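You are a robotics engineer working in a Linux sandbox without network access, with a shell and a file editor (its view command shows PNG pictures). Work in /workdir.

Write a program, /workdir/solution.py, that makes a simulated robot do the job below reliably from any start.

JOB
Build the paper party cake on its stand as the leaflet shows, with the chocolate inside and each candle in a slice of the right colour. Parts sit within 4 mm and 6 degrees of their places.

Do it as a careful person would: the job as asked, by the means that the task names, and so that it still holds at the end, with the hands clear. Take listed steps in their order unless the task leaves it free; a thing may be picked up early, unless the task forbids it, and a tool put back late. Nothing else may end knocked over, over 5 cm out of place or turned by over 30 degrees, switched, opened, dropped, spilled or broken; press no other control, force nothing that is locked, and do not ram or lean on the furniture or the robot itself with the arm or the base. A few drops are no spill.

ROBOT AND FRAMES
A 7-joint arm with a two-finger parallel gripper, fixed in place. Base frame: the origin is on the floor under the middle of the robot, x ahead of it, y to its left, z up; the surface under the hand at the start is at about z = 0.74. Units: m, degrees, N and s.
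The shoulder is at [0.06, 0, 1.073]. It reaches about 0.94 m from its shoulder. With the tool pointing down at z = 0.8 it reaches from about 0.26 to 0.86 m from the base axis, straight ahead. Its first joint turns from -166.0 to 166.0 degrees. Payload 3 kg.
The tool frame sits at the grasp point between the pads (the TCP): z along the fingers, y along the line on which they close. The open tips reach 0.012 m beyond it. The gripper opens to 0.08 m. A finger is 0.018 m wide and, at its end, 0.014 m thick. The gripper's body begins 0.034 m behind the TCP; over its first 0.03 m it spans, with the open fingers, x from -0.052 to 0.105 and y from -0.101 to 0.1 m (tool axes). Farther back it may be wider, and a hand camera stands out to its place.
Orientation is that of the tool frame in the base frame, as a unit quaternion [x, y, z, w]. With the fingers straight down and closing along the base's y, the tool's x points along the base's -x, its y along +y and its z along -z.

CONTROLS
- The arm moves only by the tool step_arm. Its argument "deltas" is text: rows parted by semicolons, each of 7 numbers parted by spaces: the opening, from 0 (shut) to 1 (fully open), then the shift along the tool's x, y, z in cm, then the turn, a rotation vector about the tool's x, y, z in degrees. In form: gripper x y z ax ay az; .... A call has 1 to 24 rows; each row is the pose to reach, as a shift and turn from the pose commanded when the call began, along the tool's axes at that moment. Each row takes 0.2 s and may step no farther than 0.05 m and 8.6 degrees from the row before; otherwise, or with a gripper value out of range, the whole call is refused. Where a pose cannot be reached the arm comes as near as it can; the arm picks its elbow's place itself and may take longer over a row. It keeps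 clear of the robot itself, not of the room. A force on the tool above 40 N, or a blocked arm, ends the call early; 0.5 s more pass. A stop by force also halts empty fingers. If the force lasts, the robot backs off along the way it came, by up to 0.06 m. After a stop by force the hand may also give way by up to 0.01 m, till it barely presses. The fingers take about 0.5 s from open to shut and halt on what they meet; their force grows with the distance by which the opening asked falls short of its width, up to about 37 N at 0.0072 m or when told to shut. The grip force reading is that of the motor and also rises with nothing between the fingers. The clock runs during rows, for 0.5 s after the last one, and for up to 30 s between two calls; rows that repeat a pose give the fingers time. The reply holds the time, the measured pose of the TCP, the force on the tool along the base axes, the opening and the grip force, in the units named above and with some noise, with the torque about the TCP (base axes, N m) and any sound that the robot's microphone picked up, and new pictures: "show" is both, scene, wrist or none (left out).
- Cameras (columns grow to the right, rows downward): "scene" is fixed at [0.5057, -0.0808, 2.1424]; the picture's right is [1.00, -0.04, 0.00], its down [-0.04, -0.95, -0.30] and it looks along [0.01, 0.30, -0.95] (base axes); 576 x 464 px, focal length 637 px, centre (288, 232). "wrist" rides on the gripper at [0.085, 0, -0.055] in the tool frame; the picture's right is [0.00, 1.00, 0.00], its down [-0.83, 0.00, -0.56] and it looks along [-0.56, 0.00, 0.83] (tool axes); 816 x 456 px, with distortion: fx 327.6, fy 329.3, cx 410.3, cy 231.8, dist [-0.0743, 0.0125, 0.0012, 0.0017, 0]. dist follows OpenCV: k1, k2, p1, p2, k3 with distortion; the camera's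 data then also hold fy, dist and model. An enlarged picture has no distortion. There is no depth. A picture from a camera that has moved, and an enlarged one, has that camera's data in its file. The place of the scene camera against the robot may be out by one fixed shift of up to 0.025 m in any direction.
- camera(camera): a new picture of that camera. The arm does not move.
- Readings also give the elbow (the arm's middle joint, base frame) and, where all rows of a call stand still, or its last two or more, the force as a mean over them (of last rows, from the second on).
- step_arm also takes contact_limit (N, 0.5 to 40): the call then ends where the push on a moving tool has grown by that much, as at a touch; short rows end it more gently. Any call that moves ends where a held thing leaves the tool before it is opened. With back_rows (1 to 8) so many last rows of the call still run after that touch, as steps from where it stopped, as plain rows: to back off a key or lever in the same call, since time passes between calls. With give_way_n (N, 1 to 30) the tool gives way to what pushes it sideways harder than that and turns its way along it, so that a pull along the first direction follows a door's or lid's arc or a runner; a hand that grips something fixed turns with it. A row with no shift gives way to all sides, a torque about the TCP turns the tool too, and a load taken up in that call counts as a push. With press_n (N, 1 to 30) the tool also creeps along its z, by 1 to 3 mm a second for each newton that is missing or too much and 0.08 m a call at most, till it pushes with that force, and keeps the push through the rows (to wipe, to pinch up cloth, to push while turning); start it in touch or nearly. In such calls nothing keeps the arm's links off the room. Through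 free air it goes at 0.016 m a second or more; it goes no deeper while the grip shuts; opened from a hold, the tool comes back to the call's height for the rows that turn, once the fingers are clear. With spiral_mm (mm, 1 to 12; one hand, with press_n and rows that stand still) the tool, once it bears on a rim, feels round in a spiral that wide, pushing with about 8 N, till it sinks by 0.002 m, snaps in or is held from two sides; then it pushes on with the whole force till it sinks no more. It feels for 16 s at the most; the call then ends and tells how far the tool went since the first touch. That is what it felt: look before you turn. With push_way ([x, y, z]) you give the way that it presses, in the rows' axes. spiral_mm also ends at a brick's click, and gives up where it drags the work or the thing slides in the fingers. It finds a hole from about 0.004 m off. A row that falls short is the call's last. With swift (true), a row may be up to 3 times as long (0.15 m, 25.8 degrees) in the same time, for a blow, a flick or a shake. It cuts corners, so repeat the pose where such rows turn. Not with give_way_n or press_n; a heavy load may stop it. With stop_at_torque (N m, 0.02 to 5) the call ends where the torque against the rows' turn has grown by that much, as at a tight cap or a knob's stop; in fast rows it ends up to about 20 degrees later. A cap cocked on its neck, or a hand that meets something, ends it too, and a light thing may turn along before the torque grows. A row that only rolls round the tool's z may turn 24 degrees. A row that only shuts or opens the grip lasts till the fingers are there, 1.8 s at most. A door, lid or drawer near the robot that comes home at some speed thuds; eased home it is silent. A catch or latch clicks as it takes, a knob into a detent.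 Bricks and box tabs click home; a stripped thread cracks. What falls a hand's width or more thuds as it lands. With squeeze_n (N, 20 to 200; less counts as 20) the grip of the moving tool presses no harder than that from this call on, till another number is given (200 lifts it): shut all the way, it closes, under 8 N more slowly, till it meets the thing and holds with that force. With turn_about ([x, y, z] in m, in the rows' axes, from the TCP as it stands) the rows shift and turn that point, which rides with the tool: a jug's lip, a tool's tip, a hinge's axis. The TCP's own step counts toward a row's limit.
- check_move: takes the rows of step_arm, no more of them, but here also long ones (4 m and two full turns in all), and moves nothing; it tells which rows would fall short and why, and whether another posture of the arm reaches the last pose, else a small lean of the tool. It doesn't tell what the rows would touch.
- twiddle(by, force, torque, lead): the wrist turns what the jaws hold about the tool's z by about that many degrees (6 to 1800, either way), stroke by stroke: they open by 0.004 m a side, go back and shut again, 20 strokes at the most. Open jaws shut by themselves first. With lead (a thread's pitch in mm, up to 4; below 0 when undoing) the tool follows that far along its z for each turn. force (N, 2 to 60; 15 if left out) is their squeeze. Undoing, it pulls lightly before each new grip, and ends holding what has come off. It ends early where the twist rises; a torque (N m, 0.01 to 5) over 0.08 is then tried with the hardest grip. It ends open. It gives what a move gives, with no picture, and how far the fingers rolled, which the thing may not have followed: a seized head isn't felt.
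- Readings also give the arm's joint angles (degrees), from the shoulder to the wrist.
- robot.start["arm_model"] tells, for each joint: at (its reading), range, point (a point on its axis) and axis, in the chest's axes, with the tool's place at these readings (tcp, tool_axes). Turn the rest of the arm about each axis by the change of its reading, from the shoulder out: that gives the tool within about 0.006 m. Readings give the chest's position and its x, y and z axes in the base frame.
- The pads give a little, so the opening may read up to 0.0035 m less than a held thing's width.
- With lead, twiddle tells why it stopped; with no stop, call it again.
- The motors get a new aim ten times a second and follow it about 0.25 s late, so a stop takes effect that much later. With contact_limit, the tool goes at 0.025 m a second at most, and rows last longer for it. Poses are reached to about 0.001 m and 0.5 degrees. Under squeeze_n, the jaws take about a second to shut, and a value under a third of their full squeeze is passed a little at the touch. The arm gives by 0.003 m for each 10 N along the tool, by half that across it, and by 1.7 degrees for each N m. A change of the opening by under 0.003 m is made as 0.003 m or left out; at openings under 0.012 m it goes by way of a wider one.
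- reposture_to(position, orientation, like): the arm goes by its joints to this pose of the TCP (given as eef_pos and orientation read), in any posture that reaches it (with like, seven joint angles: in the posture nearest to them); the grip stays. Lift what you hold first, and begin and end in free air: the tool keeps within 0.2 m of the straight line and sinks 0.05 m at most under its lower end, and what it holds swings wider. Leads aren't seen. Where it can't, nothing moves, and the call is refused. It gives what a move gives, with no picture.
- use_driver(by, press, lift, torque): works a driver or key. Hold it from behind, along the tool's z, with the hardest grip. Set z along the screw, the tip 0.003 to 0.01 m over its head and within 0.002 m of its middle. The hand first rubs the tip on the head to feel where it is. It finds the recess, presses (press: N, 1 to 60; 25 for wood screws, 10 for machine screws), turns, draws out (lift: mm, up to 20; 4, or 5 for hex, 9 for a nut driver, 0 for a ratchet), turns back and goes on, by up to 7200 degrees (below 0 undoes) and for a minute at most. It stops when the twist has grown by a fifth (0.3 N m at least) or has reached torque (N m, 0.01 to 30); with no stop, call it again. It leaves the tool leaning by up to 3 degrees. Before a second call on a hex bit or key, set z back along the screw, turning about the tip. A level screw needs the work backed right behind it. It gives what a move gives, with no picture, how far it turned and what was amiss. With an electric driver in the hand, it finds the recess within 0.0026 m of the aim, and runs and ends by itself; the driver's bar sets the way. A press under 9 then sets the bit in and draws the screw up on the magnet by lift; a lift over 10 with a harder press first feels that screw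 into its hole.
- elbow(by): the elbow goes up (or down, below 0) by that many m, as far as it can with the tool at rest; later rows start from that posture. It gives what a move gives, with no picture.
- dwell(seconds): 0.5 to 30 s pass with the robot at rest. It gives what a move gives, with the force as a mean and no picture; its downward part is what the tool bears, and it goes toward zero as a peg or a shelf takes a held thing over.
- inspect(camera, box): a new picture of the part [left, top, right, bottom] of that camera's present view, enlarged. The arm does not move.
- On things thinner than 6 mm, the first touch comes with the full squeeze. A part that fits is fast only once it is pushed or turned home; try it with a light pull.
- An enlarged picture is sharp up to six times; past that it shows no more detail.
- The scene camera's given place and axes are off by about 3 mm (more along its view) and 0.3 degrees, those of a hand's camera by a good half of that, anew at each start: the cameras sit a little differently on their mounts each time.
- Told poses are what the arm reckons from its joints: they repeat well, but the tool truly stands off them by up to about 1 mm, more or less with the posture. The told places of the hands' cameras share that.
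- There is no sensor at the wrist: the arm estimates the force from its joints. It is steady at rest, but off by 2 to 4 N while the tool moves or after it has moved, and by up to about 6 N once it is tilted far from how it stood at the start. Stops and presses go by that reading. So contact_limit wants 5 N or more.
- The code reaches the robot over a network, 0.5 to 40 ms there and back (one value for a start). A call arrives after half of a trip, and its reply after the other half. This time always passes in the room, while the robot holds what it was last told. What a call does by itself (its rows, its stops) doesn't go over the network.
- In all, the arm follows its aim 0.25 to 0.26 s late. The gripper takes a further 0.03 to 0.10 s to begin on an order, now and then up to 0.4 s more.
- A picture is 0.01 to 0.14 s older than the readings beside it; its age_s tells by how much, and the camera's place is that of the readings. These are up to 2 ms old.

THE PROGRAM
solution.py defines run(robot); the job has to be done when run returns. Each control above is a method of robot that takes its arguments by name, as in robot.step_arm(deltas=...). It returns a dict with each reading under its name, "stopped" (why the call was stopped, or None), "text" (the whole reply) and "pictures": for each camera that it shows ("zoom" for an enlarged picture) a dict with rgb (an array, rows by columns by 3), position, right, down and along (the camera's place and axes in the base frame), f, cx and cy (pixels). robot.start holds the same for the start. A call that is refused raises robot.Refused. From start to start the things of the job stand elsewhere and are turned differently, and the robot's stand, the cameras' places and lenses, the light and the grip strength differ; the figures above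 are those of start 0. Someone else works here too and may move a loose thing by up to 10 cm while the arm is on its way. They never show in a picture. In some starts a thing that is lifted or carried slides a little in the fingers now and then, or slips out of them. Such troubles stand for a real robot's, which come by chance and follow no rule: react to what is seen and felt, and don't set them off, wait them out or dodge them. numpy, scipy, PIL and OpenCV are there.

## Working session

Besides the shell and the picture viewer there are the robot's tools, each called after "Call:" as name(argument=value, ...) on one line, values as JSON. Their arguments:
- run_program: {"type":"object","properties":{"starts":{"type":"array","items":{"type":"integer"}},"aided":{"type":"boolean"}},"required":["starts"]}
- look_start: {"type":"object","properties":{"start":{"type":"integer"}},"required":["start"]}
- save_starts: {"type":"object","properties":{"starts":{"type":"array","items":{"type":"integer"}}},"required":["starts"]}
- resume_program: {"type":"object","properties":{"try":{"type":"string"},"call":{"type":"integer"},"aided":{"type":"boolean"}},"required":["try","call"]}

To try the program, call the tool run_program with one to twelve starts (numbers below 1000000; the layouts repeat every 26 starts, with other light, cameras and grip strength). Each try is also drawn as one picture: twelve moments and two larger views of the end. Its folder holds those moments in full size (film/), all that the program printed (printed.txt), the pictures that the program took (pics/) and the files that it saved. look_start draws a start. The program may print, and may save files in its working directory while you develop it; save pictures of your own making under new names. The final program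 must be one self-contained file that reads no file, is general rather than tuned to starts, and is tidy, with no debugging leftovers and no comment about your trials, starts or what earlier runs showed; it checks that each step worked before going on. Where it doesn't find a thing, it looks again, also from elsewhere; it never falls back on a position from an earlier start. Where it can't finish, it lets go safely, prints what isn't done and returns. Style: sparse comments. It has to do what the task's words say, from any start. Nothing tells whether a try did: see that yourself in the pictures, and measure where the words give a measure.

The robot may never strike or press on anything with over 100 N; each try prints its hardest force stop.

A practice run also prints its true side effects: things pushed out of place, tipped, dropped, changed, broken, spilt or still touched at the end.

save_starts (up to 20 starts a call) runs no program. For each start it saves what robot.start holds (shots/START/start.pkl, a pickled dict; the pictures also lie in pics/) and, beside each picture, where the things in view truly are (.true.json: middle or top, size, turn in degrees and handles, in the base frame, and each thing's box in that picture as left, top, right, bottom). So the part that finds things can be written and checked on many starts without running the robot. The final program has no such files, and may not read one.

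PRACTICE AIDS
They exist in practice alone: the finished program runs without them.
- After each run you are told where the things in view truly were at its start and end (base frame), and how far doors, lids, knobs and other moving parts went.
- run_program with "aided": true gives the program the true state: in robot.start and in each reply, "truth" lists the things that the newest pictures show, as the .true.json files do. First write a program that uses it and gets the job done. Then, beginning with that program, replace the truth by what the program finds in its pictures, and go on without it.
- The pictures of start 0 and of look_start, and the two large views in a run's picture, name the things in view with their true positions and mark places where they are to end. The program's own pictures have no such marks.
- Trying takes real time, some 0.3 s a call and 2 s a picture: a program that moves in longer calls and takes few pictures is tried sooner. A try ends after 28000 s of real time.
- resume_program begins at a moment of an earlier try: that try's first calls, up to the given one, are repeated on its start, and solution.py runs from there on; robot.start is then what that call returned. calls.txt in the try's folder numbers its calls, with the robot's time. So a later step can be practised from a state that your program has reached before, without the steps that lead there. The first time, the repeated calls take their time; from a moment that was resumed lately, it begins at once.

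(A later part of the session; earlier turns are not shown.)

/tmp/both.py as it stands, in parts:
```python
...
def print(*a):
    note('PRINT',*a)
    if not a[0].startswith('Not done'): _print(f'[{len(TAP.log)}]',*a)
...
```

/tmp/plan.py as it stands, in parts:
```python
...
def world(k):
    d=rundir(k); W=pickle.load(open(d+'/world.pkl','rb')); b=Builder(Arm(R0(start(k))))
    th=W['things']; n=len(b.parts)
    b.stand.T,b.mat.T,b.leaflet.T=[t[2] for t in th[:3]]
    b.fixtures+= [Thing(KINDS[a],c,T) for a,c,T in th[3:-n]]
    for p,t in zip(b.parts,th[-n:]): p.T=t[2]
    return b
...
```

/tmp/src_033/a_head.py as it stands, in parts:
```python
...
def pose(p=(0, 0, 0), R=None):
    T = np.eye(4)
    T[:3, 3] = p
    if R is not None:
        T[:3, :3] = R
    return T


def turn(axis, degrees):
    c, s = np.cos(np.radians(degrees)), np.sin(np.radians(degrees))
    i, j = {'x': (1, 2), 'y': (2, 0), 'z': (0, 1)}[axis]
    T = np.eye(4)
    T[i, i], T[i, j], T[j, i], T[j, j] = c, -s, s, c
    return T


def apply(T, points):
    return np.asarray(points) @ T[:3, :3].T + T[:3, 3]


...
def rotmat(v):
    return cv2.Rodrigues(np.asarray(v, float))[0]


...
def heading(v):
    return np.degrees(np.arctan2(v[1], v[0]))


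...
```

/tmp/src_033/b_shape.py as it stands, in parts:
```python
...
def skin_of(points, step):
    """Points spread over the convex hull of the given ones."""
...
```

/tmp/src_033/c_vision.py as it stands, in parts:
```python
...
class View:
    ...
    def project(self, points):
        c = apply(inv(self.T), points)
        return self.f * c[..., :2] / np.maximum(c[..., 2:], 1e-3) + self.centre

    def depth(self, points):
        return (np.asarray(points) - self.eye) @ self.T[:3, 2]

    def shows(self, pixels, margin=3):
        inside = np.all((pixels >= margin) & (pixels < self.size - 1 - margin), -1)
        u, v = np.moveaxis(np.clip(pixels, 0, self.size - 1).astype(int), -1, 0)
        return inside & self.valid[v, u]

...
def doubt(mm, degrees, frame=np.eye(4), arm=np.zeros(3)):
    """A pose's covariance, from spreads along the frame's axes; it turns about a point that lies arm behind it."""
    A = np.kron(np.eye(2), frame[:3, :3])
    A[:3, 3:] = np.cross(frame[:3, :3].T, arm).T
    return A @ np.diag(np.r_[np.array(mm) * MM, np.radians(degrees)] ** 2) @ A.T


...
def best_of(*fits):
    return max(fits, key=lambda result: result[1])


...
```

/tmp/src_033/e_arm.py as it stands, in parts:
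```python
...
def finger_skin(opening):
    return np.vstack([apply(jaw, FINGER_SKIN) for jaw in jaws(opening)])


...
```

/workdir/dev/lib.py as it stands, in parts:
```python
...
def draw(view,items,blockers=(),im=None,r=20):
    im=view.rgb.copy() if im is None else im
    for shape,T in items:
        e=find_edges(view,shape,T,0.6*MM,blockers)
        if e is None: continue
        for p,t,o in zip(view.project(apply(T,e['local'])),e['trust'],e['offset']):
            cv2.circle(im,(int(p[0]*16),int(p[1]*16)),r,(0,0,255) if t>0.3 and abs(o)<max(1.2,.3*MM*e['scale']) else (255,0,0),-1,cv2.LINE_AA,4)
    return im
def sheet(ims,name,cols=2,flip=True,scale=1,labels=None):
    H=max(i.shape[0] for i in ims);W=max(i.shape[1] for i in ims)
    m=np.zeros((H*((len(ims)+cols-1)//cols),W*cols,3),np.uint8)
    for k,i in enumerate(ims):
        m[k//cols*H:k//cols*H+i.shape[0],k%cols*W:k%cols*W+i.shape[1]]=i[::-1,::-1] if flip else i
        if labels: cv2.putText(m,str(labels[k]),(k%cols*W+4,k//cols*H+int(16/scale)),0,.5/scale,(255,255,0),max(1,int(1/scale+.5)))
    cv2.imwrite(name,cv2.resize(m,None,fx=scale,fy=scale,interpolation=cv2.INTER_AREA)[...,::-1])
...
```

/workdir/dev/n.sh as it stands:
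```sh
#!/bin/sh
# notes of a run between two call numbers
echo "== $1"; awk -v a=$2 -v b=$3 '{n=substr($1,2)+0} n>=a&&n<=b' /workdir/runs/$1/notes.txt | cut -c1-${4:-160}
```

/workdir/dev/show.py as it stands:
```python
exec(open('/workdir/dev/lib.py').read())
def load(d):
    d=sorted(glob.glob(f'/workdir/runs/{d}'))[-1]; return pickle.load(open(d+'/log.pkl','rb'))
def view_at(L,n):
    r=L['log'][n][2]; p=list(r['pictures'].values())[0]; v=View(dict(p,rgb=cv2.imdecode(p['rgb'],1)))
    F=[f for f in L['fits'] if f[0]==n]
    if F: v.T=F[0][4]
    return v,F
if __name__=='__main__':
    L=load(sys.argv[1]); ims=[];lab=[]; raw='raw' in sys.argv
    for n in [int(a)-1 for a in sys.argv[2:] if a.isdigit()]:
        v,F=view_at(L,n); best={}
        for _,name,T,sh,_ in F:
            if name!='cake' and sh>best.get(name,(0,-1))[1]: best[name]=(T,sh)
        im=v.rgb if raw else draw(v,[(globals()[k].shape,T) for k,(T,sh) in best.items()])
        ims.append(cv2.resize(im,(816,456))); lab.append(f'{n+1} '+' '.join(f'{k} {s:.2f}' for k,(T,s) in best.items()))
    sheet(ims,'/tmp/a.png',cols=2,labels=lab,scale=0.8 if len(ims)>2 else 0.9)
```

View /workdir/runs/037_start122/sheet.png

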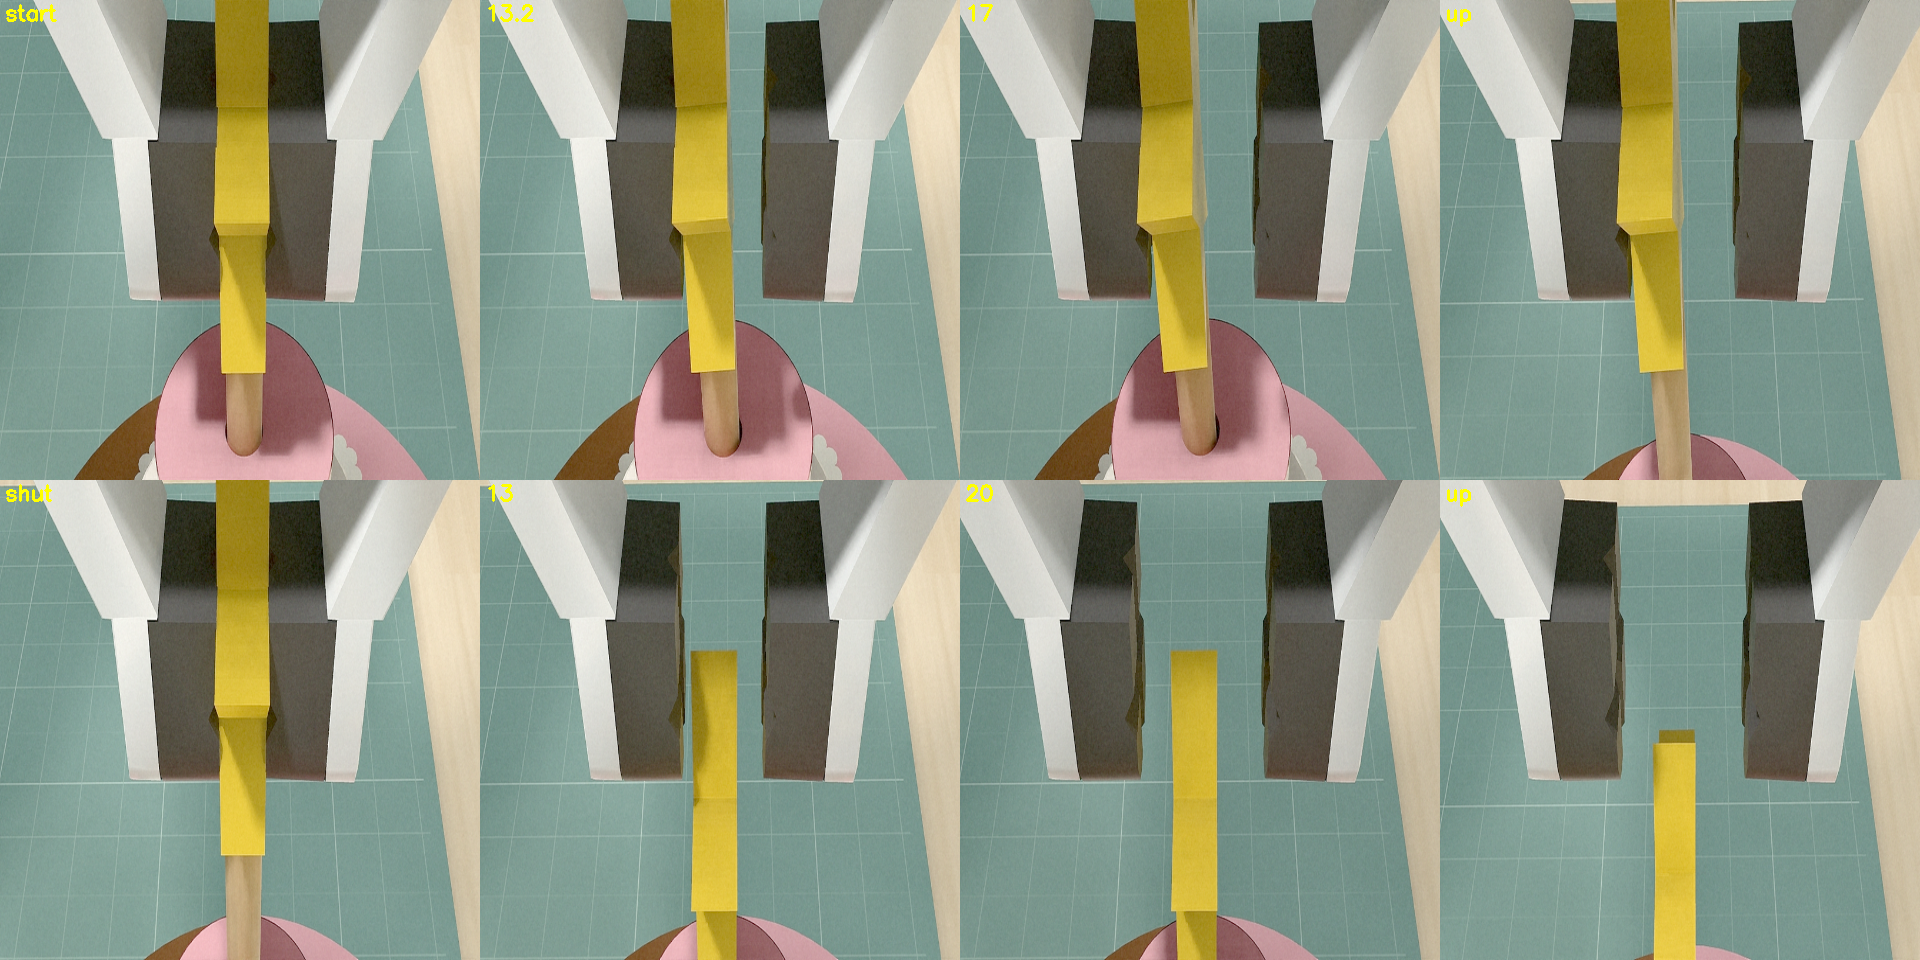

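```bash
cd /workdir && sh dev/n.sh 035_start117 30 140 200 | head -40; grep -n "inspect\|camera" runs/035_start117/calls.txt | sed -n 28,45p | cut -c1-100; cat src/c_vision.py
```

```text
== 035_start117
[32]  coverage slice 0.63
[33]  coverage slice 0.46
[34]  coverage slice 0.68
[35]  coverage slice 0.63
[36]  coverage slice 0.70
[38]  coverage round tier box 0.22
[41]  coverage slice 0.57
[41] fix [-2.6 -2.3 -1. ] [-0.04 -0.03 -0.19] stand [0.5517 0.3681 0.7847] missing []
[41] CHOOSE pink slice cost 0.3 pitch 0 w 51 tip 20.0 r 0.78
[44]  sight [ 0.7 -0.8 -0.1] [ 0.   0.2 -0. ] [0.93]
[46] step 6 stop: None F [-1.3 -2.5  1.9] z 0.7813 open 60.8 
[47]  sight [ 0. -0. -0.] [ 0. -0.  0.] [0.94]
[50]  pinch None tries 1 51.2/3.3N
[52] step None stop: stopped in row 12: the held thing left the tool; the commanded pose is now the measured one F [-0.6 -0.7  1.9] z 0.8531 open 50.0 
[52] PRINT Trying again: the part slipped out of the fingers.
[91] CHOOSE pink slice cost 0.4 pitch 0 w 51 tip 20.0 r 0.71
[95]  sight [ 0.3 -0.4 -0.2] [-0.1  0.1 -0.1] [0.96]
[97] step 6 stop: None F [-0.6 -0.9  3.8] z 0.7808 open 60.8 
[98]  sight [ 0.2 -0.  -0.1] [-0. -0. -0.] [0.93]
[101]  pinch None tries 1 51.2/3.6N
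[105]  held [-0.   0.   0.1] [-0.   0.2  0.2] [0.92, 0.92] open 51.2/3.5
[105]  cake [-0.  -0.1 -0.3] [0. 0. 0.]  [0.92]
[106] step 8 stop: None F [2.1 0.8 2.4] z 0.8579 open 51.2 
[107]  held [-0.1 -0.   0.1] [-0. -0. -0.] [0.9, 0.9] open 51.2/2.5
[107]  cake [-0.1 -0.2  0. ] [0. 0. 0.]  [0.9]
[108] step 6 stop: None F [-0.1  1.1  2.7] z 0.8162 open 51.2 
[109]  held [-0.1  0.  -0.8] [-0.1 -0.2  0. ] [0.86, 0.86] open 51.2/2.8
[109]  cake [-0.   0.2 -0. ] [ 0.   0.  -0.1]  [0.84]
[109]  left 0.1
[112]  cake [ 0.2 -0.2  0.2] [ 0.  0. -0.]  [0.88]
[112]  SITS  stand True [0.3 0.  0.1] tilt 0.0 yaw 0.1 [0.89, 0.89]
[112]  SITS  stand True [0.3 0.  0.1] tilt 0.0 yaw 0.1 []
[112] CHOOSE pink slice cost 4.7 pitch 10 w 63 tip 20.0 r 0.57
[115]  sight [ 0. -0.  0.] [-0.  0.  0.] [0.99]
[117] step 6 stop: None F [0.  0.3 0. ] z 0.7820 open 72.8 
[118]  sight [ 0.1 -0.1 -0.1] [-0.  0. -0.] [0.98]
[121] step None stop: stopped in row 2: the held thing left the tool; the commanded pose is now the measured one F [0.1 0.3 0.1] z 0.7820 open 62.8 
[125]  pinch None tries 2 62.4/2.5N
[128]  held [-0.2 -0.3  0.1] [0.  0.1 0. ] [0.94, 0.94] open 62.4/2.7
40:40 49.5 s camera
41:41 49.6 s inspect
44:44 56.6 s inspect
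47:47 59.5 s inspect
55:55 70.2 s camera
56:56 70.3 s inspect
58:58 77.3 s camera
59:59 77.4 s inspect
60:60 81.5 s inspect
62:62 89.1 s camera
64:64 92.4 s camera
67:67 98.0 s camera
68:68 98.1 s inspect
69:69 101.5 s inspect
71:71 107.4 s camera
72:72 107.5 s inspect
73:73 110.8 s inspect
75:75 118.7 s camera
# ---------------------------------------------------------------- pictures and model fitting

FROM_AFAR = (4, 3, 2, 1.2, 0.7, 0.5)  # how far (mm) each round of a fit looks for edges


class View:
    """A pinhole picture; T is the camera's pose (x right, y down, z along)."""

    def __init__(self, picture):
        axes = np.array([picture['right'], picture['down'], picture['along']], float).T
        u, _, vt = np.linalg.svd(axes)
        self.T = pose(picture['position'], u @ vt)
        self.f, self.centre = picture['f'], np.array([picture['cx'], picture['cy']]) - 0.5
        rgb = np.ascontiguousarray(picture['rgb'][..., :3], np.uint8)
        self.valid = np.ones(rgb.shape[:2], bool)
        if picture.get('dist') is not None:
            lens = np.array([[self.f, 0, self.centre[0]], [0, picture['fy'], self.centre[1]], [0, 0, 1]])
            self.centre = self.centre + (50, 20)
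            ideal = np.array([[self.f, 0, self.centre[0]], [0, self.f, self.centre[1]], [0, 0, 1]])
            size = (rgb.shape[1] + 100, rgb.shape[0] + 40)
            maps = cv2.initUndistortRectifyMap(lens, np.array(picture['dist'], float), None, ideal, size, cv2.CV_32FC1)
            self.valid = cv2.remap(np.ones(rgb.shape[:2], np.float32), *maps, cv2.INTER_LINEAR) > 0.99
            rgb = cv2.remap(rgb, *maps, cv2.INTER_CUBIC, borderMode=cv2.BORDER_REPLICATE)
        self.rgb = rgb
        self.size = np.array(rgb.shape[1::-1])
        self.blurs = {}
        self.hand = []

    @property
    def eye(self):
        return self.T[:3, 3]

    def project(self, points):
        c = apply(inv(self.T), points)
        return self.f * c[..., :2] / np.maximum(c[..., 2:], 1e-3) + self.centre

    def depth(self, points):
        return (np.asarray(points) - self.eye) @ self.T[:3, 2]

    def shows(self, pixels, margin=3):
        inside = np.all((pixels >= margin) & (pixels < self.size - 1 - margin), -1)
        u, v = np.moveaxis(np.clip(pixels, 0, self.size - 1).astype(int), -1, 0)
        return inside & self.valid[v, u]

    def silhouette(self, hulls):
        mask = np.zeros(self.valid.shape, np.uint8)
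        for hull in hulls:
            if (self.depth(hull) > 0.01).sum() > 2:
                cv2.fillConvexPoly(mask, cv2.convexHull(self.project(hull[self.depth(hull) > 0.01]).astype(np.int32)), 1)
        return mask

    def blurred(self, blur):
        """The picture on a scale that lifts dark contrasts."""
        if blur not in self.blurs:
            self.blurs[blur] = cv2.GaussianBlur(np.sqrt(self.rgb.astype(np.float32) + 20) * 20, (0, 0), 0.8 * blur)
        return self.blurs[blur]

    def edge_maps(self, shrink):
        """For eight directions, how near each pixel of the shrunken picture is to an edge across it."""
        image = cv2.resize(self.blurred(1), None, fx=shrink, fy=shrink, interpolation=cv2.INTER_AREA)
        gx, gy = (cv2.Sobel(image, cv2.CV_32F, *order) / 4 for order in ((1, 0), (0, 1)))
        whole = np.sqrt((gx ** 2 + gy ** 2).sum(2)) + 1e-3
        maps = []
        for c, s in ring(1, 0, 16)[:8, :2].tolist():
            across = norm(gx * c + gy * s, axis=2)
            strength = np.clip((across - 4) / 22, 0, 1) ** 0.7 * (across / whole) ** 10
            maps.append(np.pad(cv2.GaussianBlur(strength, (0, 0), 0.7)[2:-2, 2:-2], 2))
        return np.array(maps)


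def lookup(image, pixels, border=cv2.BORDER_REPLICATE):
    return cv2.remap(image, pixels.astype(np.float32), None, cv2.INTER_LINEAR, borderMode=border)


def hidden(eye, points, solids):
    """Which points a convex solid, given by its planes, hides from the eye."""
    out = np.zeros(len(points), bool)
    for planes in solids:
        rate = (points - eye) @ planes[:, :3].T
        cross = -(planes[:, :3] @ eye + planes[:, 3]) / np.where(np.abs(rate) < 1e-9, 1e-9, rate)
        out |= np.where(rate < -1e-9, cross, 0).max(1) < np.minimum(np.where(rate >= -1e-9, cross, 1).min(1), 1)
    return out


def visible_edges(view, shape, T, blockers=(), framed=True):
    """The shape's edge rows that the view can show, with their pixels and normals."""
    rows = shape.outline(apply(inv(T), view.eye))
    points = apply(T, rows[:, :3])
    pixels = view.project(points)
    tangent = view.project(points + rows[:, 3:6] @ T[:3, :3].T * MM) - pixels
    depth = view.depth(points)
    keep = (depth > 0.02) & (norm(tangent, axis=1) * depth > 0.2 * view.f * MM)
    if framed:
        keep &= view.shows(pixels)
    beyond = points + (points - view.eye) * 0.3 * shape.smooth
    keep[keep] = ~hidden(view.eye, beyond[keep], shape.solids_at(T))
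    keep[keep] = ~hidden(view.eye, points[keep], [*view.hand, *blockers])
    return rows[keep], pixels[keep], unit(tangent[keep])[:, ::-1] * (1, -1)


def find_edges(view, shape, T, reach, blockers=()):
    """Looks for the picture's edge across each visible edge point of the shape, within reach (m)."""
    rows, pixels, normal = visible_edges(view, shape, T, blockers)
    if len(rows) < 6:
        return None
    scale = view.f / np.median(view.depth(apply(T, rows[:, :3])))
    span = max(reach * scale, 2.0)
    blur = 1 if span < 9 else 2 if span < 20 else 3
    steps = np.arange(-int(span / blur * 1.5) - 2, int(span / blur * 1.5) + 3) * blur / 1.5
    lines = pixels[:, None] + steps[None, :, None] * normal[:, None]
    tangent = normal[:, None, ::-1] * (1, -1)
    profile = sum(lookup(view.blurred(blur), lines + k * blur * tangent) for k in (-2, 0, 2)) / 3
    change = profile[:, 2:] - profile[:, :-2]
    slope = norm(change, axis=2) * (change.sum(2) * rows[:, 7:] >= 0)
    before, middle, after = slope[:, :-2], slope[:, 1:-1], slope[:, 2:]
    peaks = (middle >= before) & (middle > after) & (middle > 4)
    merit = np.where(peaks, np.minimum(middle, 80) ** 0.7 * np.exp(-(steps[2:-2] / span) ** 2 * 1.5), 0)
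    best = merit.argmax(1)
    a, b, c = (m[np.arange(len(best)), best] for m in (before, middle, after))
    offset = steps[2:-2][best] + 0.5 * (a - c) / np.minimum(a - 2 * b + c, -1e-6) * blur / 1.5
    found = merit.max(1) > 0
    offset = np.where(found, offset, 0)
    return dict(local=rows[:, :3], target=pixels + offset[:, None] * normal, normal=normal, offset=offset,
                scale=scale, weight=rows[:, 6], trust=found * np.clip((b - 3) / 12, 0, 1))


def misfits(view, T, edges):
    """Distances (m) of the shape's edge points from the found edges, and how they change with the pose."""
    points = apply(T, edges['local'])
    pixels = view.project(points)
    xy = (pixels - view.centre) / view.f
    n = edges['normal']
    way = np.column_stack([n, -(n * xy).sum(1)]) @ view.T[:3, :3].T
    error = ((pixels - edges['target']) * n).sum(1) * view.depth(points) / view.f
    return error, np.hstack([way, np.cross(points - T[:3, 3], way)])


def doubt(mm, degrees, frame=np.eye(4), arm=np.zeros(3)):
    """A pose's covariance, from spreads along the frame's axes; it turns about a point that lies arm behind it."""
    A = np.kron(np.eye(2), frame[:3, :3])
    A[:3, 3:] = np.cross(frame[:3, :3].T, arm).T
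    return A @ np.diag(np.r_[np.array(mm) * MM, np.radians(degrees)] ** 2) @ A.T


def fit(shape, view, T, spread, blockers=(), reaches=(3, 2, 1.2, 0.7, 0.5)):
    """Moves the shape onto the picture's edges; returns its pose and the share of its edges that are borne out."""
    prior, stiffness = T, inv(spread)
    for reach in reaches:
        edges = find_edges(view, shape, T, reach * MM, blockers)
        if edges is None:
            return T, 0.0
        noise = max(0.3 * reach * MM, 0.6 / edges['scale'])
        for _ in range(3):
            error, J = misfits(view, T, edges)
            w = edges['weight'] * edges['trust'] / (noise ** 2 + error ** 2) / 3
            step = -np.linalg.solve(stiffness + J.T @ (J * w[:, None]),
                                    stiffness @ difference(prior, T) + J.T @ (w * error))
            T = nudged(T, step)
    return T, support(shape, view, T, blockers)


def best_of(*fits):
    return max(fits, key=lambda result: result[1])


def support(shape, view, T, blockers=()):
    edges = find_edges(view, shape, T, 0.6 * MM, blockers)
    if edges is None:
        return 0.0
    slack = max(0.25 * MM * edges['scale'], 0.9)
    good = edges['weight'] * edges['trust'] * np.exp(-0.5 * (edges['offset'] / slack) ** 2)
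    return good.sum() / max(edges['weight'].sum(), 0.12 * shape.bulk)


def search(shape, view, guesses, radius, step, blockers=(), plane=np.eye(3)[:2]):
    """Slides each guessed pose about the plane, by up to radius; returns them at their best places, best first."""
    shrink = min(1.0, 1.2 * view.depth(guesses[0][:3, 3]) / (view.f * step))
    maps = view.edge_maps(shrink)
    line = np.arange(-round(radius / step), round(radius / step) + 1) * step
    shifts = np.array(list(itertools.product(line, line))) @ plane
    moved = (shifts @ view.T[:3, :3]).astype(np.float32)
    results = []
    for T in guesses:
        rows, _, normal = visible_edges(view, shape, T, blockers, framed=False)
        rows, normal = rows[::len(rows) // 120 + 1], normal[::len(rows) // 120 + 1]
        c = apply(inv(view.T) @ T, rows[:, :3]).astype(np.float32)[:, None] + moved
        u, v = (np.clip((view.f * c[..., k] / c[..., 2] + view.centre[k] + 0.5) * shrink, 0, maps.shape[2 - k] - 1)
                .astype(int) for k in (0, 1))
        way = np.round(heading(normal.T) / 22.5).astype(int) % 8
        score = rows[:, 6] @ maps[way[:, None], v, u] / (rows[:, 6].sum() + 5)
        results.append((score.max(), shifted(T, shifts[score.argmax()])))
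    return [T for _, T in sorted(results, key=lambda result: -result[0])]
```

```bash
cd /workdir && export OMP_NUM_THREADS=1 && python3 dev/show.py 035_start117 55 56 59 68 raw
```

```text
(no output)
```

View /tmp/a.png

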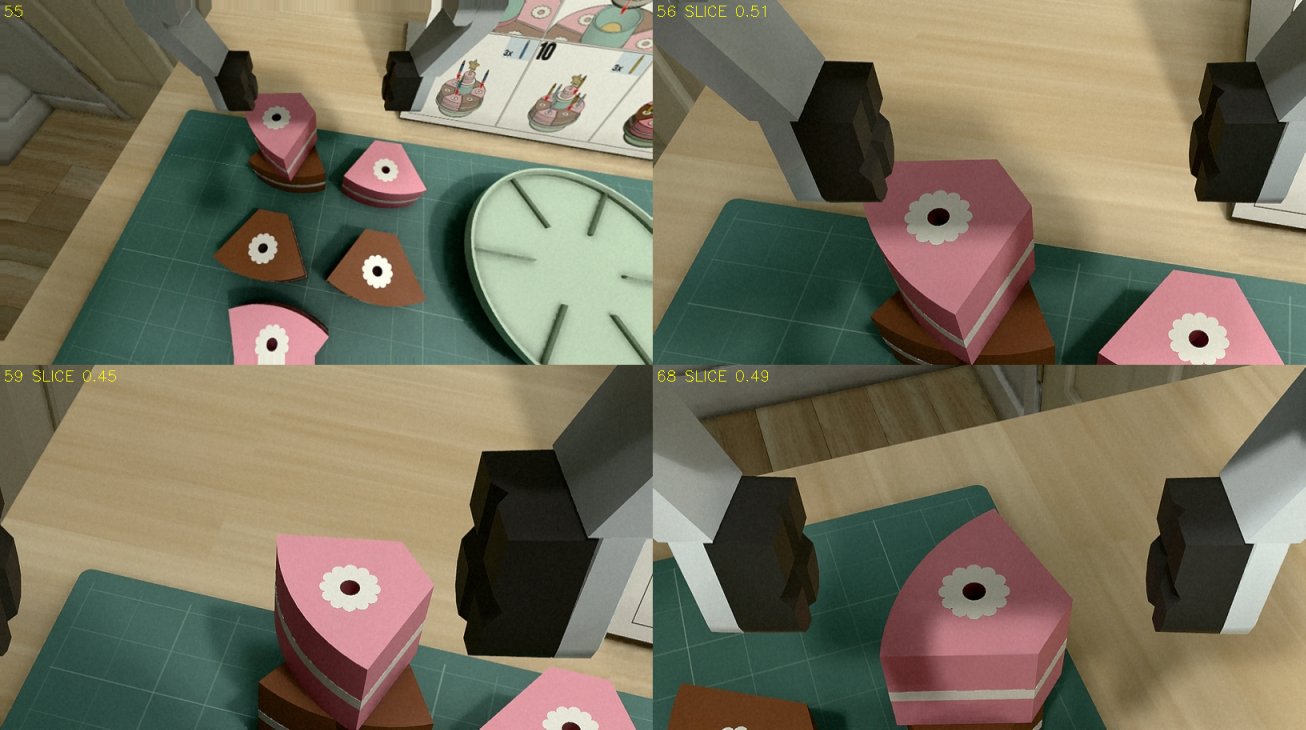

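```bash
cd /workdir && export OMP_NUM_THREADS=1 && sed -n 305,330p runs/035_start112/calls.txt | cut -c1-60 | tr '\n' ';'; echo; grep -n "PRINT" runs/035_start11[389]/notes.txt runs/035_start121/notes.txt; python3 dev/show.py 035_start112 312 313 raw
```

```text
305 370.6 s step_arm;306 376.1 s step_arm;307 378.0 s step_arm;308 378.9 s step_arm;309 380.2 s step_arm;310 382.6 s step_arm;311 382.6 s camera;312 382.7 s inspect;313 386.1 s step_arm;314 386.1 s camera;315 389.4 s step_arm;316 389.4 s camera;317 389.5 s inspect;318 393.4 s step_arm;319 393.4 s camera;320 398.1 s step_arm;321 398.8 s step_arm;322 398.8 s camera;323 398.9 s inspect;324 399.7 s inspect;325 403.2 s step_arm;326 403.2 s camera;327 403.3 s inspect;328 404.0 s inspect;329 404.7 s inspect;330 405.7 s inspect;
runs/035_start113/notes.txt:332:[421] PRINT Trying again: the yellow candle did not go home.
runs/035_start113/notes.txt:339:[427] PRINT Trying again: the yellow candle is not seen in the fingers.
runs/035_start113/notes.txt:346:[433] PRINT Trying again: the yellow candle is not seen in the fingers.
runs/035_start118/notes.txt:128:[169] PRINT Trying again: the teal round tier box is not where it was.
runs/035_start118/notes.txt:352:[422] PRINT The gold star has been disturbed.
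runs/035_start119/notes.txt:114:[155] PRINT Trying again: the brown slice is not where it was.
runs/035_start119/notes.txt:176:[235] PRINT Trying again: something is in the way at the gold chocolate.
runs/035_start121/notes.txt:190:[253] PRINT Trying again: the part slipped out of the fingers.Traceback (most recent call last):
  File "/workdir/dev/show.py", line 12, in <module>
    v,F=view_at(L,n); best={}
        ~~~~~~~^^^^^
  File "/workdir/dev/show.py", line 5, in view_at
    r=L['log'][n][2]; p=list(r['pictures'].values())[0]; v=View(dict(p,rgb=cv2.imdecode(p['rgb'],1)))
                        ~~~~~~~~~~~~~~~~~~~~~~~~~~~~^^^
IndexError: list index out of range
```

View /tmp/a.png

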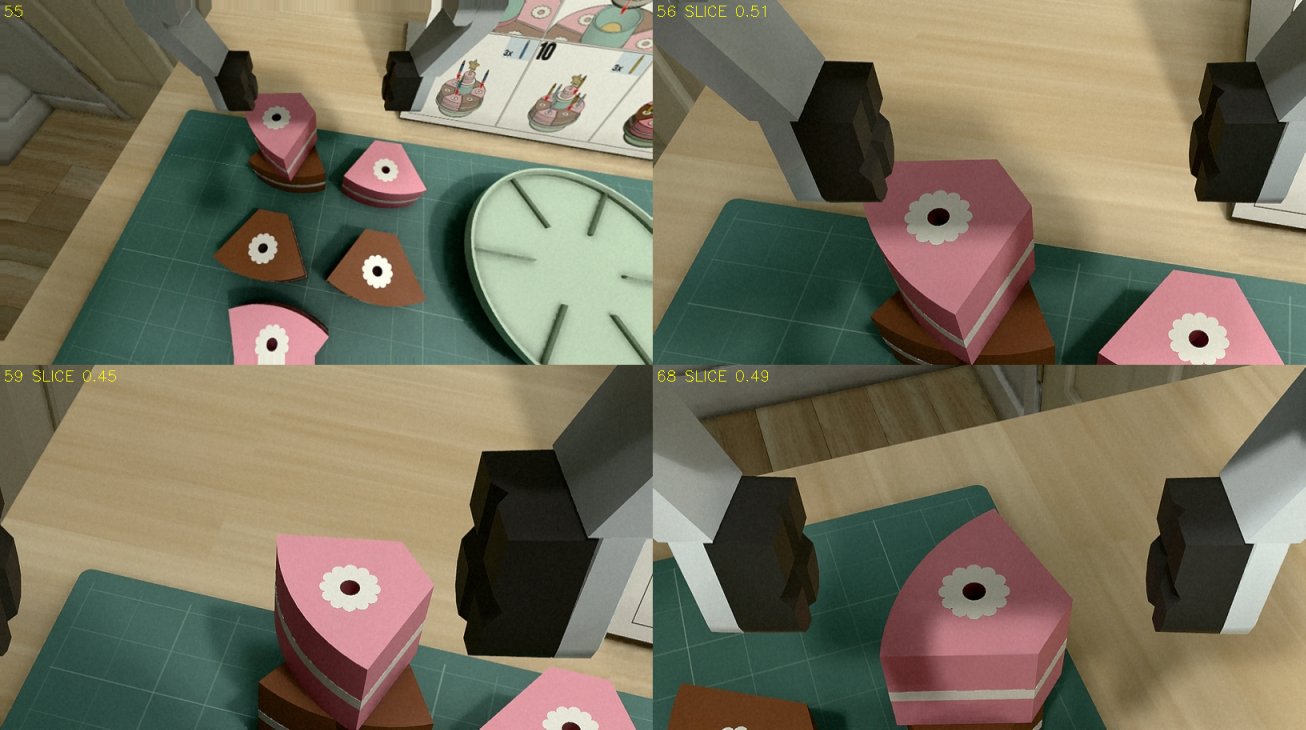

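```bash
cd /workdir && export OMP_NUM_THREADS=1 && python3 dev/show.py 035_start112 312 317 raw && cp /tmp/a.png /tmp/b.png; sh dev/n.sh 035_start113 405 445 200;  sh dev/n.sh 035_start118 275 300 200; sh dev/n.sh 035_start118 415 440 200
```

```text
== 035_start113
[409]  held [-0.3  0.   0.5] [-0.1 -0.2 -0.3] [0.89, 0.99] open 5.9/25.3
[409]  cake [ 1.1 -0.8  0. ] [ 0.   0.  -0.2] [ 1.  -0.6  0.2] [-0.  -0.   0.1] [0.7, 0.97]
[410] step 8 stop: None F [-0.3 -0.5 -0.3] z 0.8854 open 5.9 
[411]  held [ 0.1 -0.1 -0. ] [0.  0.  0.1] [0.88, 0.98] open 5.9/25.4
[411]  cake [ 0.  -0.3  0. ] [ 0.  0. -0.] [-0.  -0.2  0.1] [ 0.  -0.  -0.1] [0.69, 0.92]
[412] step 8 stop: None F [0.1 0.3 0.7] z 0.8845 open 5.9 
[413]  held [0.9 0.1 1. ] [-0.   1.3 -0.1] [0.83, 0.94] open 5.9/25.4
[413]  cake [ 0.   0.1 -0.3] [ 0.  0. -0.] [ 0.1  0.1 -0.2] [-0. -0. -0.] [0.68, 0.87]
[414] step 8 stop: None F [ 0.4 -0.4  0.3] z 0.8839 open 5.9 
[415]  held [-0.8 -0.1 -1.1] [ 0.  -1.3  0.1] [0.99, 0.99] open 5.9/25.1
[415]  cake [0.  0.2 0.1] [0. 0. 0.] [0.  0.2 0.1] [-0. -0.  0.] [0.67, 0.9]
[416] step 8 stop: None F [-0.3  1.2  0.1] z 0.8842 open 5.9 
[417]  held [ 0.8 -0.   1.1] [0.  1.3 0.1] [0.9, 0.94] open 5.9/25.3
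[417]  cake [-0.   0.1  0.1] [0. 0. 0.] [-0.   0.1  0.1] [ 0. -0.  0.] [0.67, 0.87]
[418] step 8 stop: None F [ 0.9 -0.2  0.9] z 0.8851 open 5.9 
[419] step 6 stop: in row 6: F [-0.2  0.   1.8] z 0.8653 open 5.9 
[420]  held [-0.6 -0.1 -1.4] [ 0.  -1.4 -0. ] [0.73, '..', 0.73] open 5.9/25.4
[420]  cake [-0.  -0.1 -0.3] [ 0.  0. -0.]  [0.46]
[420]  left 1.7
[421] PRINT Trying again: the yellow candle did not go home.
[423]  held [-0.1  0.3  0.6] [-0.1  0.4 -0.3] [0.97, 0.97] open 5.9/25.2
[423]  cake [-0.  -0.2  0.4] [ 0.  0. -0.] [-1.  -0.5  0.5] [ 0.  -0.1  0. ] [0.6, 0.94]
[424] step 8 stop: None F [-0.7  0.5  0.2] z 0.8845 open 5.9 
[425]  held [-0.  -0.1  0. ] [0.  0.  0.1] [0.96, 0.94] open 5.9/25.8
[425]  cake [-0.1  0.1  0.4] [0. 0. 0.] [-0.1  0.   0.4] [ 0.  -0.   0.1] [0.65, 0.98]
[426] step 6 stop: None F [-0.1  0.1  3.6] z 0.8651 open 5.9 
[427] PRINT Trying again: the yellow candle is not seen in the fingers.
[429]  held [-0.  0. -0.] [-0.  -0.1 -0. ] [0.99, 0.96] open 5.9/25.8
[429]  cake [ 0.1  0.  -0.4] [0. 0. 0.] [ 0.1 -0.1 -0.4] [-0.  -0.  -0.2] [0.65, 0.97]
[430] step 8 stop: None F [-0.7  0.8  1. ] z 0.8845 open 5.9 
[431]  held [0. 0. 0.] [0. 0. 0.] [0.97, 0.96] open 5.9/25.7
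[431]  cake [-0.1 -0.3 -0.3] [ 0.  0. -0.] [-0.1 -0.3 -0.3] [ 0. -0. -0.] [0.65, 0.96]
[432] step 6 stop: in row 6: F [0.  0.3 2. ] z 0.8651 open 5.9 
[433] PRINT Trying again: the yellow candle is not seen in the fingers.
[436] step 6 stop: in row 3: F [0.1 1.6 1.3] z 0.7958 open 5.9 
[441]  coverage candle 0.85
[441] CHOOSE yellow candle cost 6.8 pitch 90 w 7 tip 16.0 r 0.57
[444]  sight [-0.6  0.3 -1.9] [-0.8  3.5  0.6] [0.96]
== 035_start118
[275]  sight [ 0.4 -0.1 -0. ] [ 0.2  0.2 -0.1] [0.85]
[279]  held [-0.8 -0.1 -0.5] [ 0.1 -1.9  0. ] [0.83, 0.86] open 7.2/31.6
[279]  cake [-0.   0.1  0.3] [ 0.   0.  -0.1] [-0.2  0.3  0.4] [-0.   0.  -0.1] [0.8, 0.82]
[280] step 8 stop: None F [-0.3  0.5  1.7] z 0.9477 open 7.2 
[281]  held [ 0.5 -0.  -0.3] [ 0.   0.8 -0.2] [0.89, 0.88] open 7.2/31.4
[281]  cake [-0.2 -0.2 -0.4] [ 0.  0. -0.] [-0.1 -0.2 -0.3] [ 0. -0. -0.] [0.8, 0.81]
[282] step 8 stop: None F [0.7 0.1 2.7] z 0.9474 open 7.2 
[283]  held [ 0.  -0.  -0.1] [-0.   0.  -0.1] [0.88, 0.88] open 7.2/31.8
[283]  cake [ 0.   0.1 -0. ] [ 0.  0. -0.] [0.  0.1 0. ] [ 0.1  0.  -0. ] [0.8, 0.8]
[284] step 6 stop: in row 6: F [-0.3 -1.1  3.4] z 0.9281 open 7.2 
[285]  held [0.3 0.1 0.8] [-0.   1.2 -0.1] [0.92, 0.92] open 7.2/31.5
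[285]  cake [0.2 0.2 0. ] [ 0.   0.  -0.1]  [0.67]
[285]  left -0.4
[288]  cake [ 0.1 -0.2  0.3] [ 0.  0. -0.]  [0.78]
[288]  SITS pink top tier True [-0.8  0.3  0. ] tilt 0.0 yaw -0.3 [0.86, 0.9]
[288]  SITS pink top tier True [-0.8  0.3  0. ] tilt 0.0 yaw -0.3 []
[288] CHOOSE blue candle cost 5.8 pitch 10 w 7 tip 32.0 r 0.72
[291]  sight [ 0.7 -0.2  0.2] [0.3 0.  0. ] [0.9]
[293] step 6 stop: None F [ 0.4 -0.2  2.2] z 0.7945 open 17.3 
[294]  sight [-0.1 -0.  -0.2] [ 0.2 -0.   0. ] [0.85]
[300]  held [-1.9 -0.2  0.9] [-0.1 -0.6 -0.1] [0.85, 0.85] open 6.8/32.8
[300]  cake [-0.4 -0.1 -0.4] [ 0.  0. -0.] [-0.6 -0.  -0.2] [-0.1 -0.   0.1] [0.63, 0.84]
== 035_start118
[416]  cake [ 0.3 -0.2  0.2] [ 0.   0.  -0.2]  [0.57]
[416]  SITS pink top tier False [-0.  -0.  -0.3] tilt 0.0 yaw -12.2 [0.41, 0.71, 0.33]
[418]  cake [-0.3  0.3 -0.6] [0.  0.  0.4]  [0.61]
[420]  cake [ 0.2 -0.   0.1] [0.  0.  0.1]  [0.58]
[420]  SITS pink top tier False [-0.  -0.2 -0.4] tilt 0.0 yaw -13.0 [0.48, 0.71, 0.3]
[422]  cake [-0.2 -0.   0.2] [ 0.   0.  -0.1]  [0.6]
[422] PRINT The gold star has been disturbed.
[422] CHOOSE gold star cost 0.3 pitch 0 w 7 tip 41.0 r 0.66
[425]  sight [-0.5  1.   0.1] [-0.4 -3.4 -0.1] [0.66, 0.81, 0.87, 0.69]
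[427] step 6 stop: None F [-0.4  0.5  1.4] z 0.9277 open 17.3 
[428]  sight [ 0.9 -1.1 -0.5] [-0.9 -0.8  0.4] [0.93]
[433]  cake [ 0.9 -0.1  1. ] [0. 0. 0.]  [0.54]
[433]  SITS pink top tier True [ 0.3  0.  -0. ] tilt 0.0 yaw -0.1 [0.86, 0.82]
[433]  SITS pink top tier True [ 0.3  0.  -0. ] tilt 0.0 yaw -0.1 []
```

View /tmp/b.png

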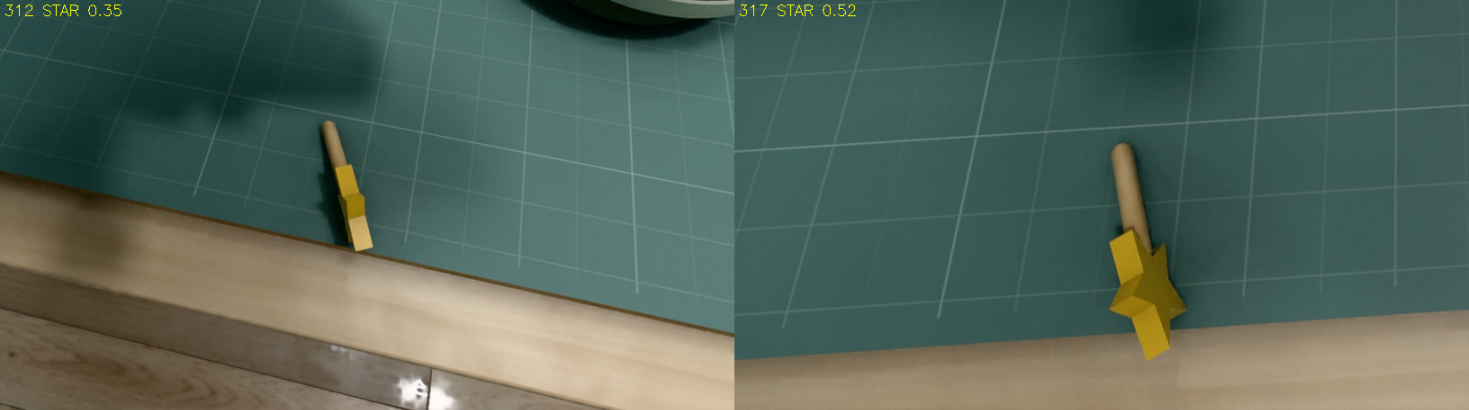

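```bash
cd /workdir && export OMP_NUM_THREADS=1 && python3 dev/show.py 035_start113 415 417 420 427
```

```text
(no output)
```

View /tmp/a.png

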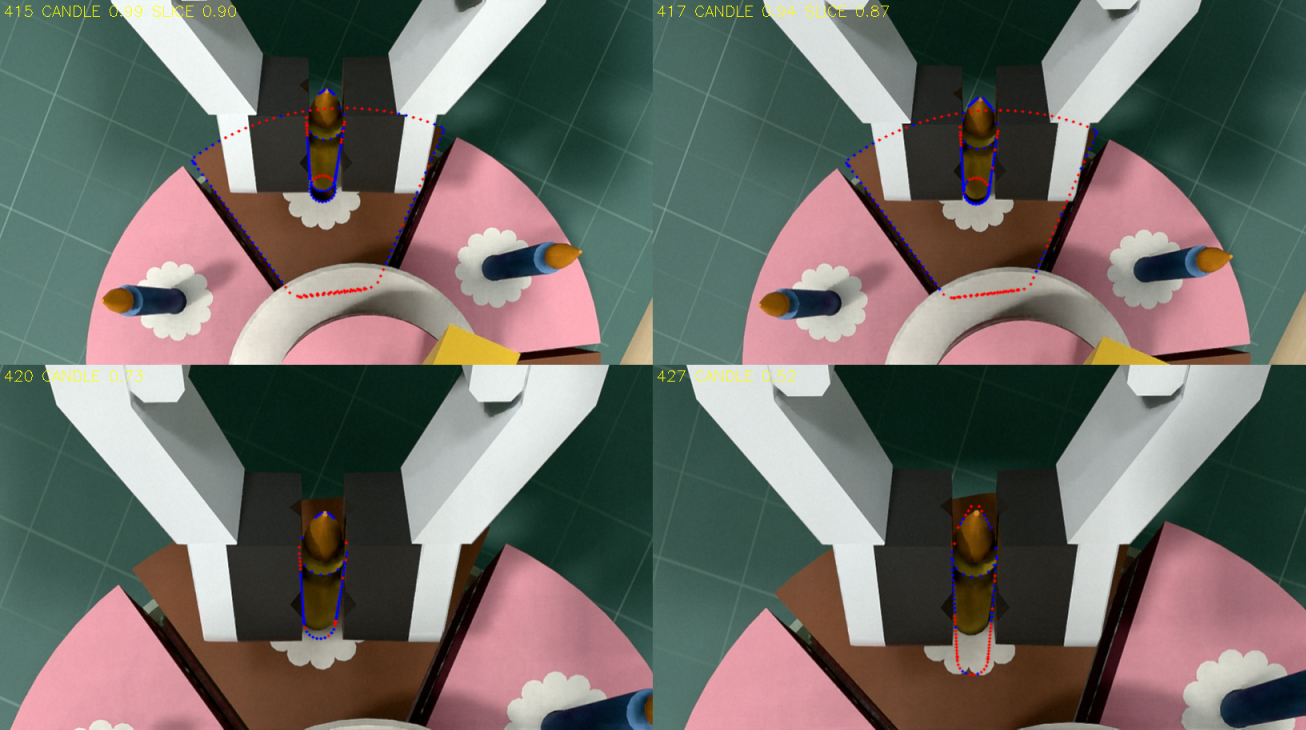

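```bash
cd /workdir && ls /tmp/near*.py && cat /tmp/near.py | head -40; cat dev/drops.py; cat dev/sub.py
```

```text
/tmp/near.py
/tmp/near2.py
/tmp/near3.py
/tmp/near4.py
exec(open('/workdir/dev/show.py').read().split("if __name__")[0])
from scipy.spatial import cKDTree
for run in sys.argv[1:]:
    L=load(run); W=pickle.load(open(f'/workdir/runs/{run}/world.pkl','rb'))
    stand=[T for n,c,T in W['things'] if n=='stand'][0]
    star=stand@pose((0,0,(28+38.1+15+10)*MM))
    tree=cKDTree(apply(star,np.vstack([skin_of(h,1.5*MM) for h in STAR.shape.hulls])))
    n0=max(n for n,name,T,sh,_ in L['fits'] if name=='STAR' and n<len(L['log'])-12)
    out=[]
    for n,(name,kw,r) in enumerate(L['log']):
        if n>n0+1 and 'eef_pos' in r and name=='step_arm':
            T=pose(r['eef_pos'],Rotation.from_quat(r['orientation']).as_matrix())
            P=np.vstack([BODY_SKIN,finger_skin(r['opening'])]); d,_=tree.query(apply(T,P)); k=d.argmin()
            if d[k]<0.022: out.append((n+1,round(d[k]/MM,1),(P[k]/MM).round().tolist(),bool(r['stopped'])))
    print(run); 
    for o in out: print('  ',*o)
DEV_CALLS=1300
_dropped=set(); _rng=None
_carry=Builder.carry; _rp=Builder.run_path; _in=[0]
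def _c(s):
    _in[0]=1
    try: return _carry(s)
    finally: _in[0]=0
def _run_path(s,path):
    global _rng
    if _rng is None: _rng=np.random.default_rng(int(np.asarray(TAP.start['pictures']['wrist']['rgb']).sum())%100000+SEED)
    if _in[0] and s.held.kind.name in DROP and s.held.kind.name not in _dropped:
        _dropped.add(s.held.kind.name); k=int(_rng.uniform(0.05,0.7)*len(path))+1
        _rp(s,path[:k]); a=s.arm; g=a.grip
        a.call('step_arm',deltas=';'.join(['%.4f 0 0 0 0 0 0'%min(1,a.opening/WIDEST+0.1)]*3)); a.call('step_arm',deltas=';'.join(['%.4f 0 0 0 0 0 0'%g]*3))
        print('DROP',s.held,(apply(inv(s.mat.T),(a.pose@s.in_hand)[:3,3])/MM).round()); path=path[k:] or path[-1:]
    _rp(s,path)
Builder.carry=_c; Builder.run_path=_run_path
def _found(s,r,b):
    for p in b:
        if p.T is not None: note('FOUND',p,(apply(inv(s.mat.T),p.T[:3,3])/MM).round(),'tilt %.0f'%tilt(p.T))
_wrap(Builder,'survey',_found,lambda s:[p for p in s.missing() if p.lost_at is not None])
SEED=0; DROP=('star','candle')
def sub(p,*pairs):
    p='/workdir/src/'+p; s=open(p).read()
    for a,b in pairs:
        assert s.count(a)==1,(p,s.count(a),a[:60]); s=s.replace(a,b)
    open(p,'w').write(s)
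def redef(p,name,text):
    """replaces the def of that name (up to the next def/class/comment at the same or lower indent)"""
    import re
    p='/workdir/src/'+p; s=open(p).read()
    m=re.search(r'^( *)def '+name+r'\(.*\n(?:(?:\1 +\S.*)?\n)*',s,re.M); assert m,name
    old=m.group(0); tail=len(old)-len(old.rstrip('\n'))
    s=s[:m.start()]+(text.strip('\n')+'\n'*tail if text.strip() else '')+s[m.end():]; open(p,'w').write(s)
```

```bash
cd /workdir && export OMP_NUM_THREADS=1 && cat > dev/starwatch.py <<'E'
"""star yaw in every picture after it was placed, and the hand's least distance from it along the commanded rows"""
exec(open('/workdir/dev/show.py').read().split("if __name__")[0])
from scipy.spatial import cKDTree
run=sys.argv[1]; n0=int(sys.argv[2]); n1=int(sys.argv[3])
L=load(run); W=pickle.load(open(f'/workdir/runs/{run}/world.pkl','rb'))
stand=[T for n,c,T in W['things'] if n=='stand'][0]
star=stand@pose((0,0,(28+38.1+15+10)*MM))
tree=cKDTree(apply(star,np.vstack([skin_of(h,1.5*MM) for h in STAR.shape.hulls])))
prev=None
for n,(name,kw,r) in enumerate(L['log']):
    if 'eef_pos' in r: cur=pose(r['eef_pos'],Rotation.from_quat(r['orientation']).as_matrix())
    if n0<=n+1<=n1:
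        if name=='step_arm':
            rows=np.array([[float(x) for x in row.split()] for row in kw['deltas'].split(';')])
            P=np.vstack([BODY_SKIN,finger_skin(r['opening'])]); best=(9,None,0)
            for i,row in enumerate(rows):
                T=prev@pose(row[1:4]/100,rotmat(np.radians(row[4:])))
                d,_=tree.query(apply(T,P)); k=d.argmin(); best=min(best,(d[k],(P[k]/MM).round().tolist(),i),key=lambda b:b[0])
            if best[0]<0.02: print(n+1,'near %.1f'%(best[0]/MM),best[1],best[2],'/',len(rows))
        elif r.get('pictures'):
            v,F=view_at(L,n)
            if v.shows(v.project(apply(star,STAR.shape.corners))).mean()>0.5:
                T,s=best_of(*(fit(STAR.shape,v,star@turn('z',a),doubt((2,2,0.5),(2,2,4))) for a in (0,-12,12)))
                print(n+1,'   yaw %.1f share %.2f'%(heading((inv(star)@T)[:2,0]),s))
    if 'eef_pos' in r: prev=cur
E
python3 dev/starwatch.py 035_start118 286 422
```

```text
286 near 3.0 [9.0, -7.0, 12.0] 0 / 2
287 near 3.0 [-7.0, 7.0, 5.0] 0 / 5
288    yaw -0.6 share 0.75
289 near 10.7 [-0.0, -9.0, 12.0] 0 / 20
298 near 11.2 [25.0, -31.0, -50.0] 10 / 12
300    yaw -0.5 share 0.65
301 near 9.1 [25.0, -31.0, -50.0] 0 / 4
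303 near 9.1 [29.0, -26.0, -67.0] 3 / 6
305 near 8.9 [30.0, -27.0, -76.0] 0 / 2
306 near 8.2 [25.0, -31.0, -50.0] 2 / 6
308 near 17.2 [9.0, -23.0, -9.0] 1 / 20
318    yaw 2.2 share 0.43
337 near 17.2 [9.0, 3.0, 12.0] 14 / 20
338 near 15.0 [25.0, -19.0, -50.0] 0 / 2
339    yaw 0.3 share 0.64
340 near 14.2 [25.0, -19.0, -50.0] 0 / 4
342 near 13.9 [25.0, -19.0, -50.0] 0 / 4
344 near 6.7 [47.0, -12.0, -65.0] 3 / 6
346 near 7.6 [47.0, -12.0, -65.0] 0 / 2
347 near 7.9 [47.0, -12.0, -65.0] 0 / 6
349 near 18.7 [9.0, -20.0, 12.0] 2 / 20
378 near 9.1 [25.0, 33.0, -50.0] 7 / 9
379    yaw 2.5 share 0.63
380 near 8.2 [25.0, 33.0, -50.0] 0 / 4
382 near 7.4 [29.0, 32.0, -67.0] 2 / 6
384 near 7.6 [30.0, 32.0, -76.0] 0 / 2
385 near 7.2 [29.0, 32.0, -67.0] 0 / 6
387 near 16.7 [10.0, 24.0, -10.0] 1 / 20
405 near 15.4 [78.0, -2.0, -43.0] 4 / 6
407 near 16.3 [78.0, -2.0, -43.0] 0 / 2
410 near 12.0 [9.0, -20.0, 12.0] 12 / 20
411 near 15.3 [-1.0, -20.0, 12.0] 0 / 20
413    yaw -1.9 share 0.25
414 near 13.6 [-0.0, 9.0, 12.0] 17 / 20
415 near 13.7 [-7.0, 16.0, 12.0] 0 / 11
416    yaw -12.9 share 0.64
418    yaw 9.6 share 0.23
420    yaw 11.0 share 0.27
422    yaw 2.1 share 0.17
```

```bash
cd /workdir && export OMP_NUM_THREADS=1 && cat > /tmp/sw.py <<'E'
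exec(open('/workdir/dev/show.py').read().split("if __name__")[0])
run=sys.argv[1]; L=load(run); W=pickle.load(open(f'/workdir/runs/{run}/world.pkl','rb'))
stand=[T for n,c,T in W['things'] if n=='stand'][0]
star=stand@pose((0,0,(28+38.1+15+10)*MM)); ims=[];lab=[]
for n in range(int(sys.argv[2]),int(sys.argv[3])):
    r=L['log'][n][2]
    if r.get('pictures'):
        v,F=view_at(L,n); px=v.project(apply(star,STAR.shape.corners)); f=v.shows(px).mean()
        if f>0.25 and v.depth(star[:3,3])>0.02:
            im=draw(v,[(STAR.shape,star)]); ims.append(cv2.resize(im,(816,456))); lab.append(str(n+1))
print(lab); sheet(ims[:12],'/tmp/a.png',cols=3,labels=lab,scale=0.65)
E
python3 /tmp/sw.py 035_start118 296 417
```

```text
['300', '302', '304', '318', '320', '322', '324', '327', '339', '341', '343', '348', '360', '362', '364', '367', '379', '381', '413', '416']
```

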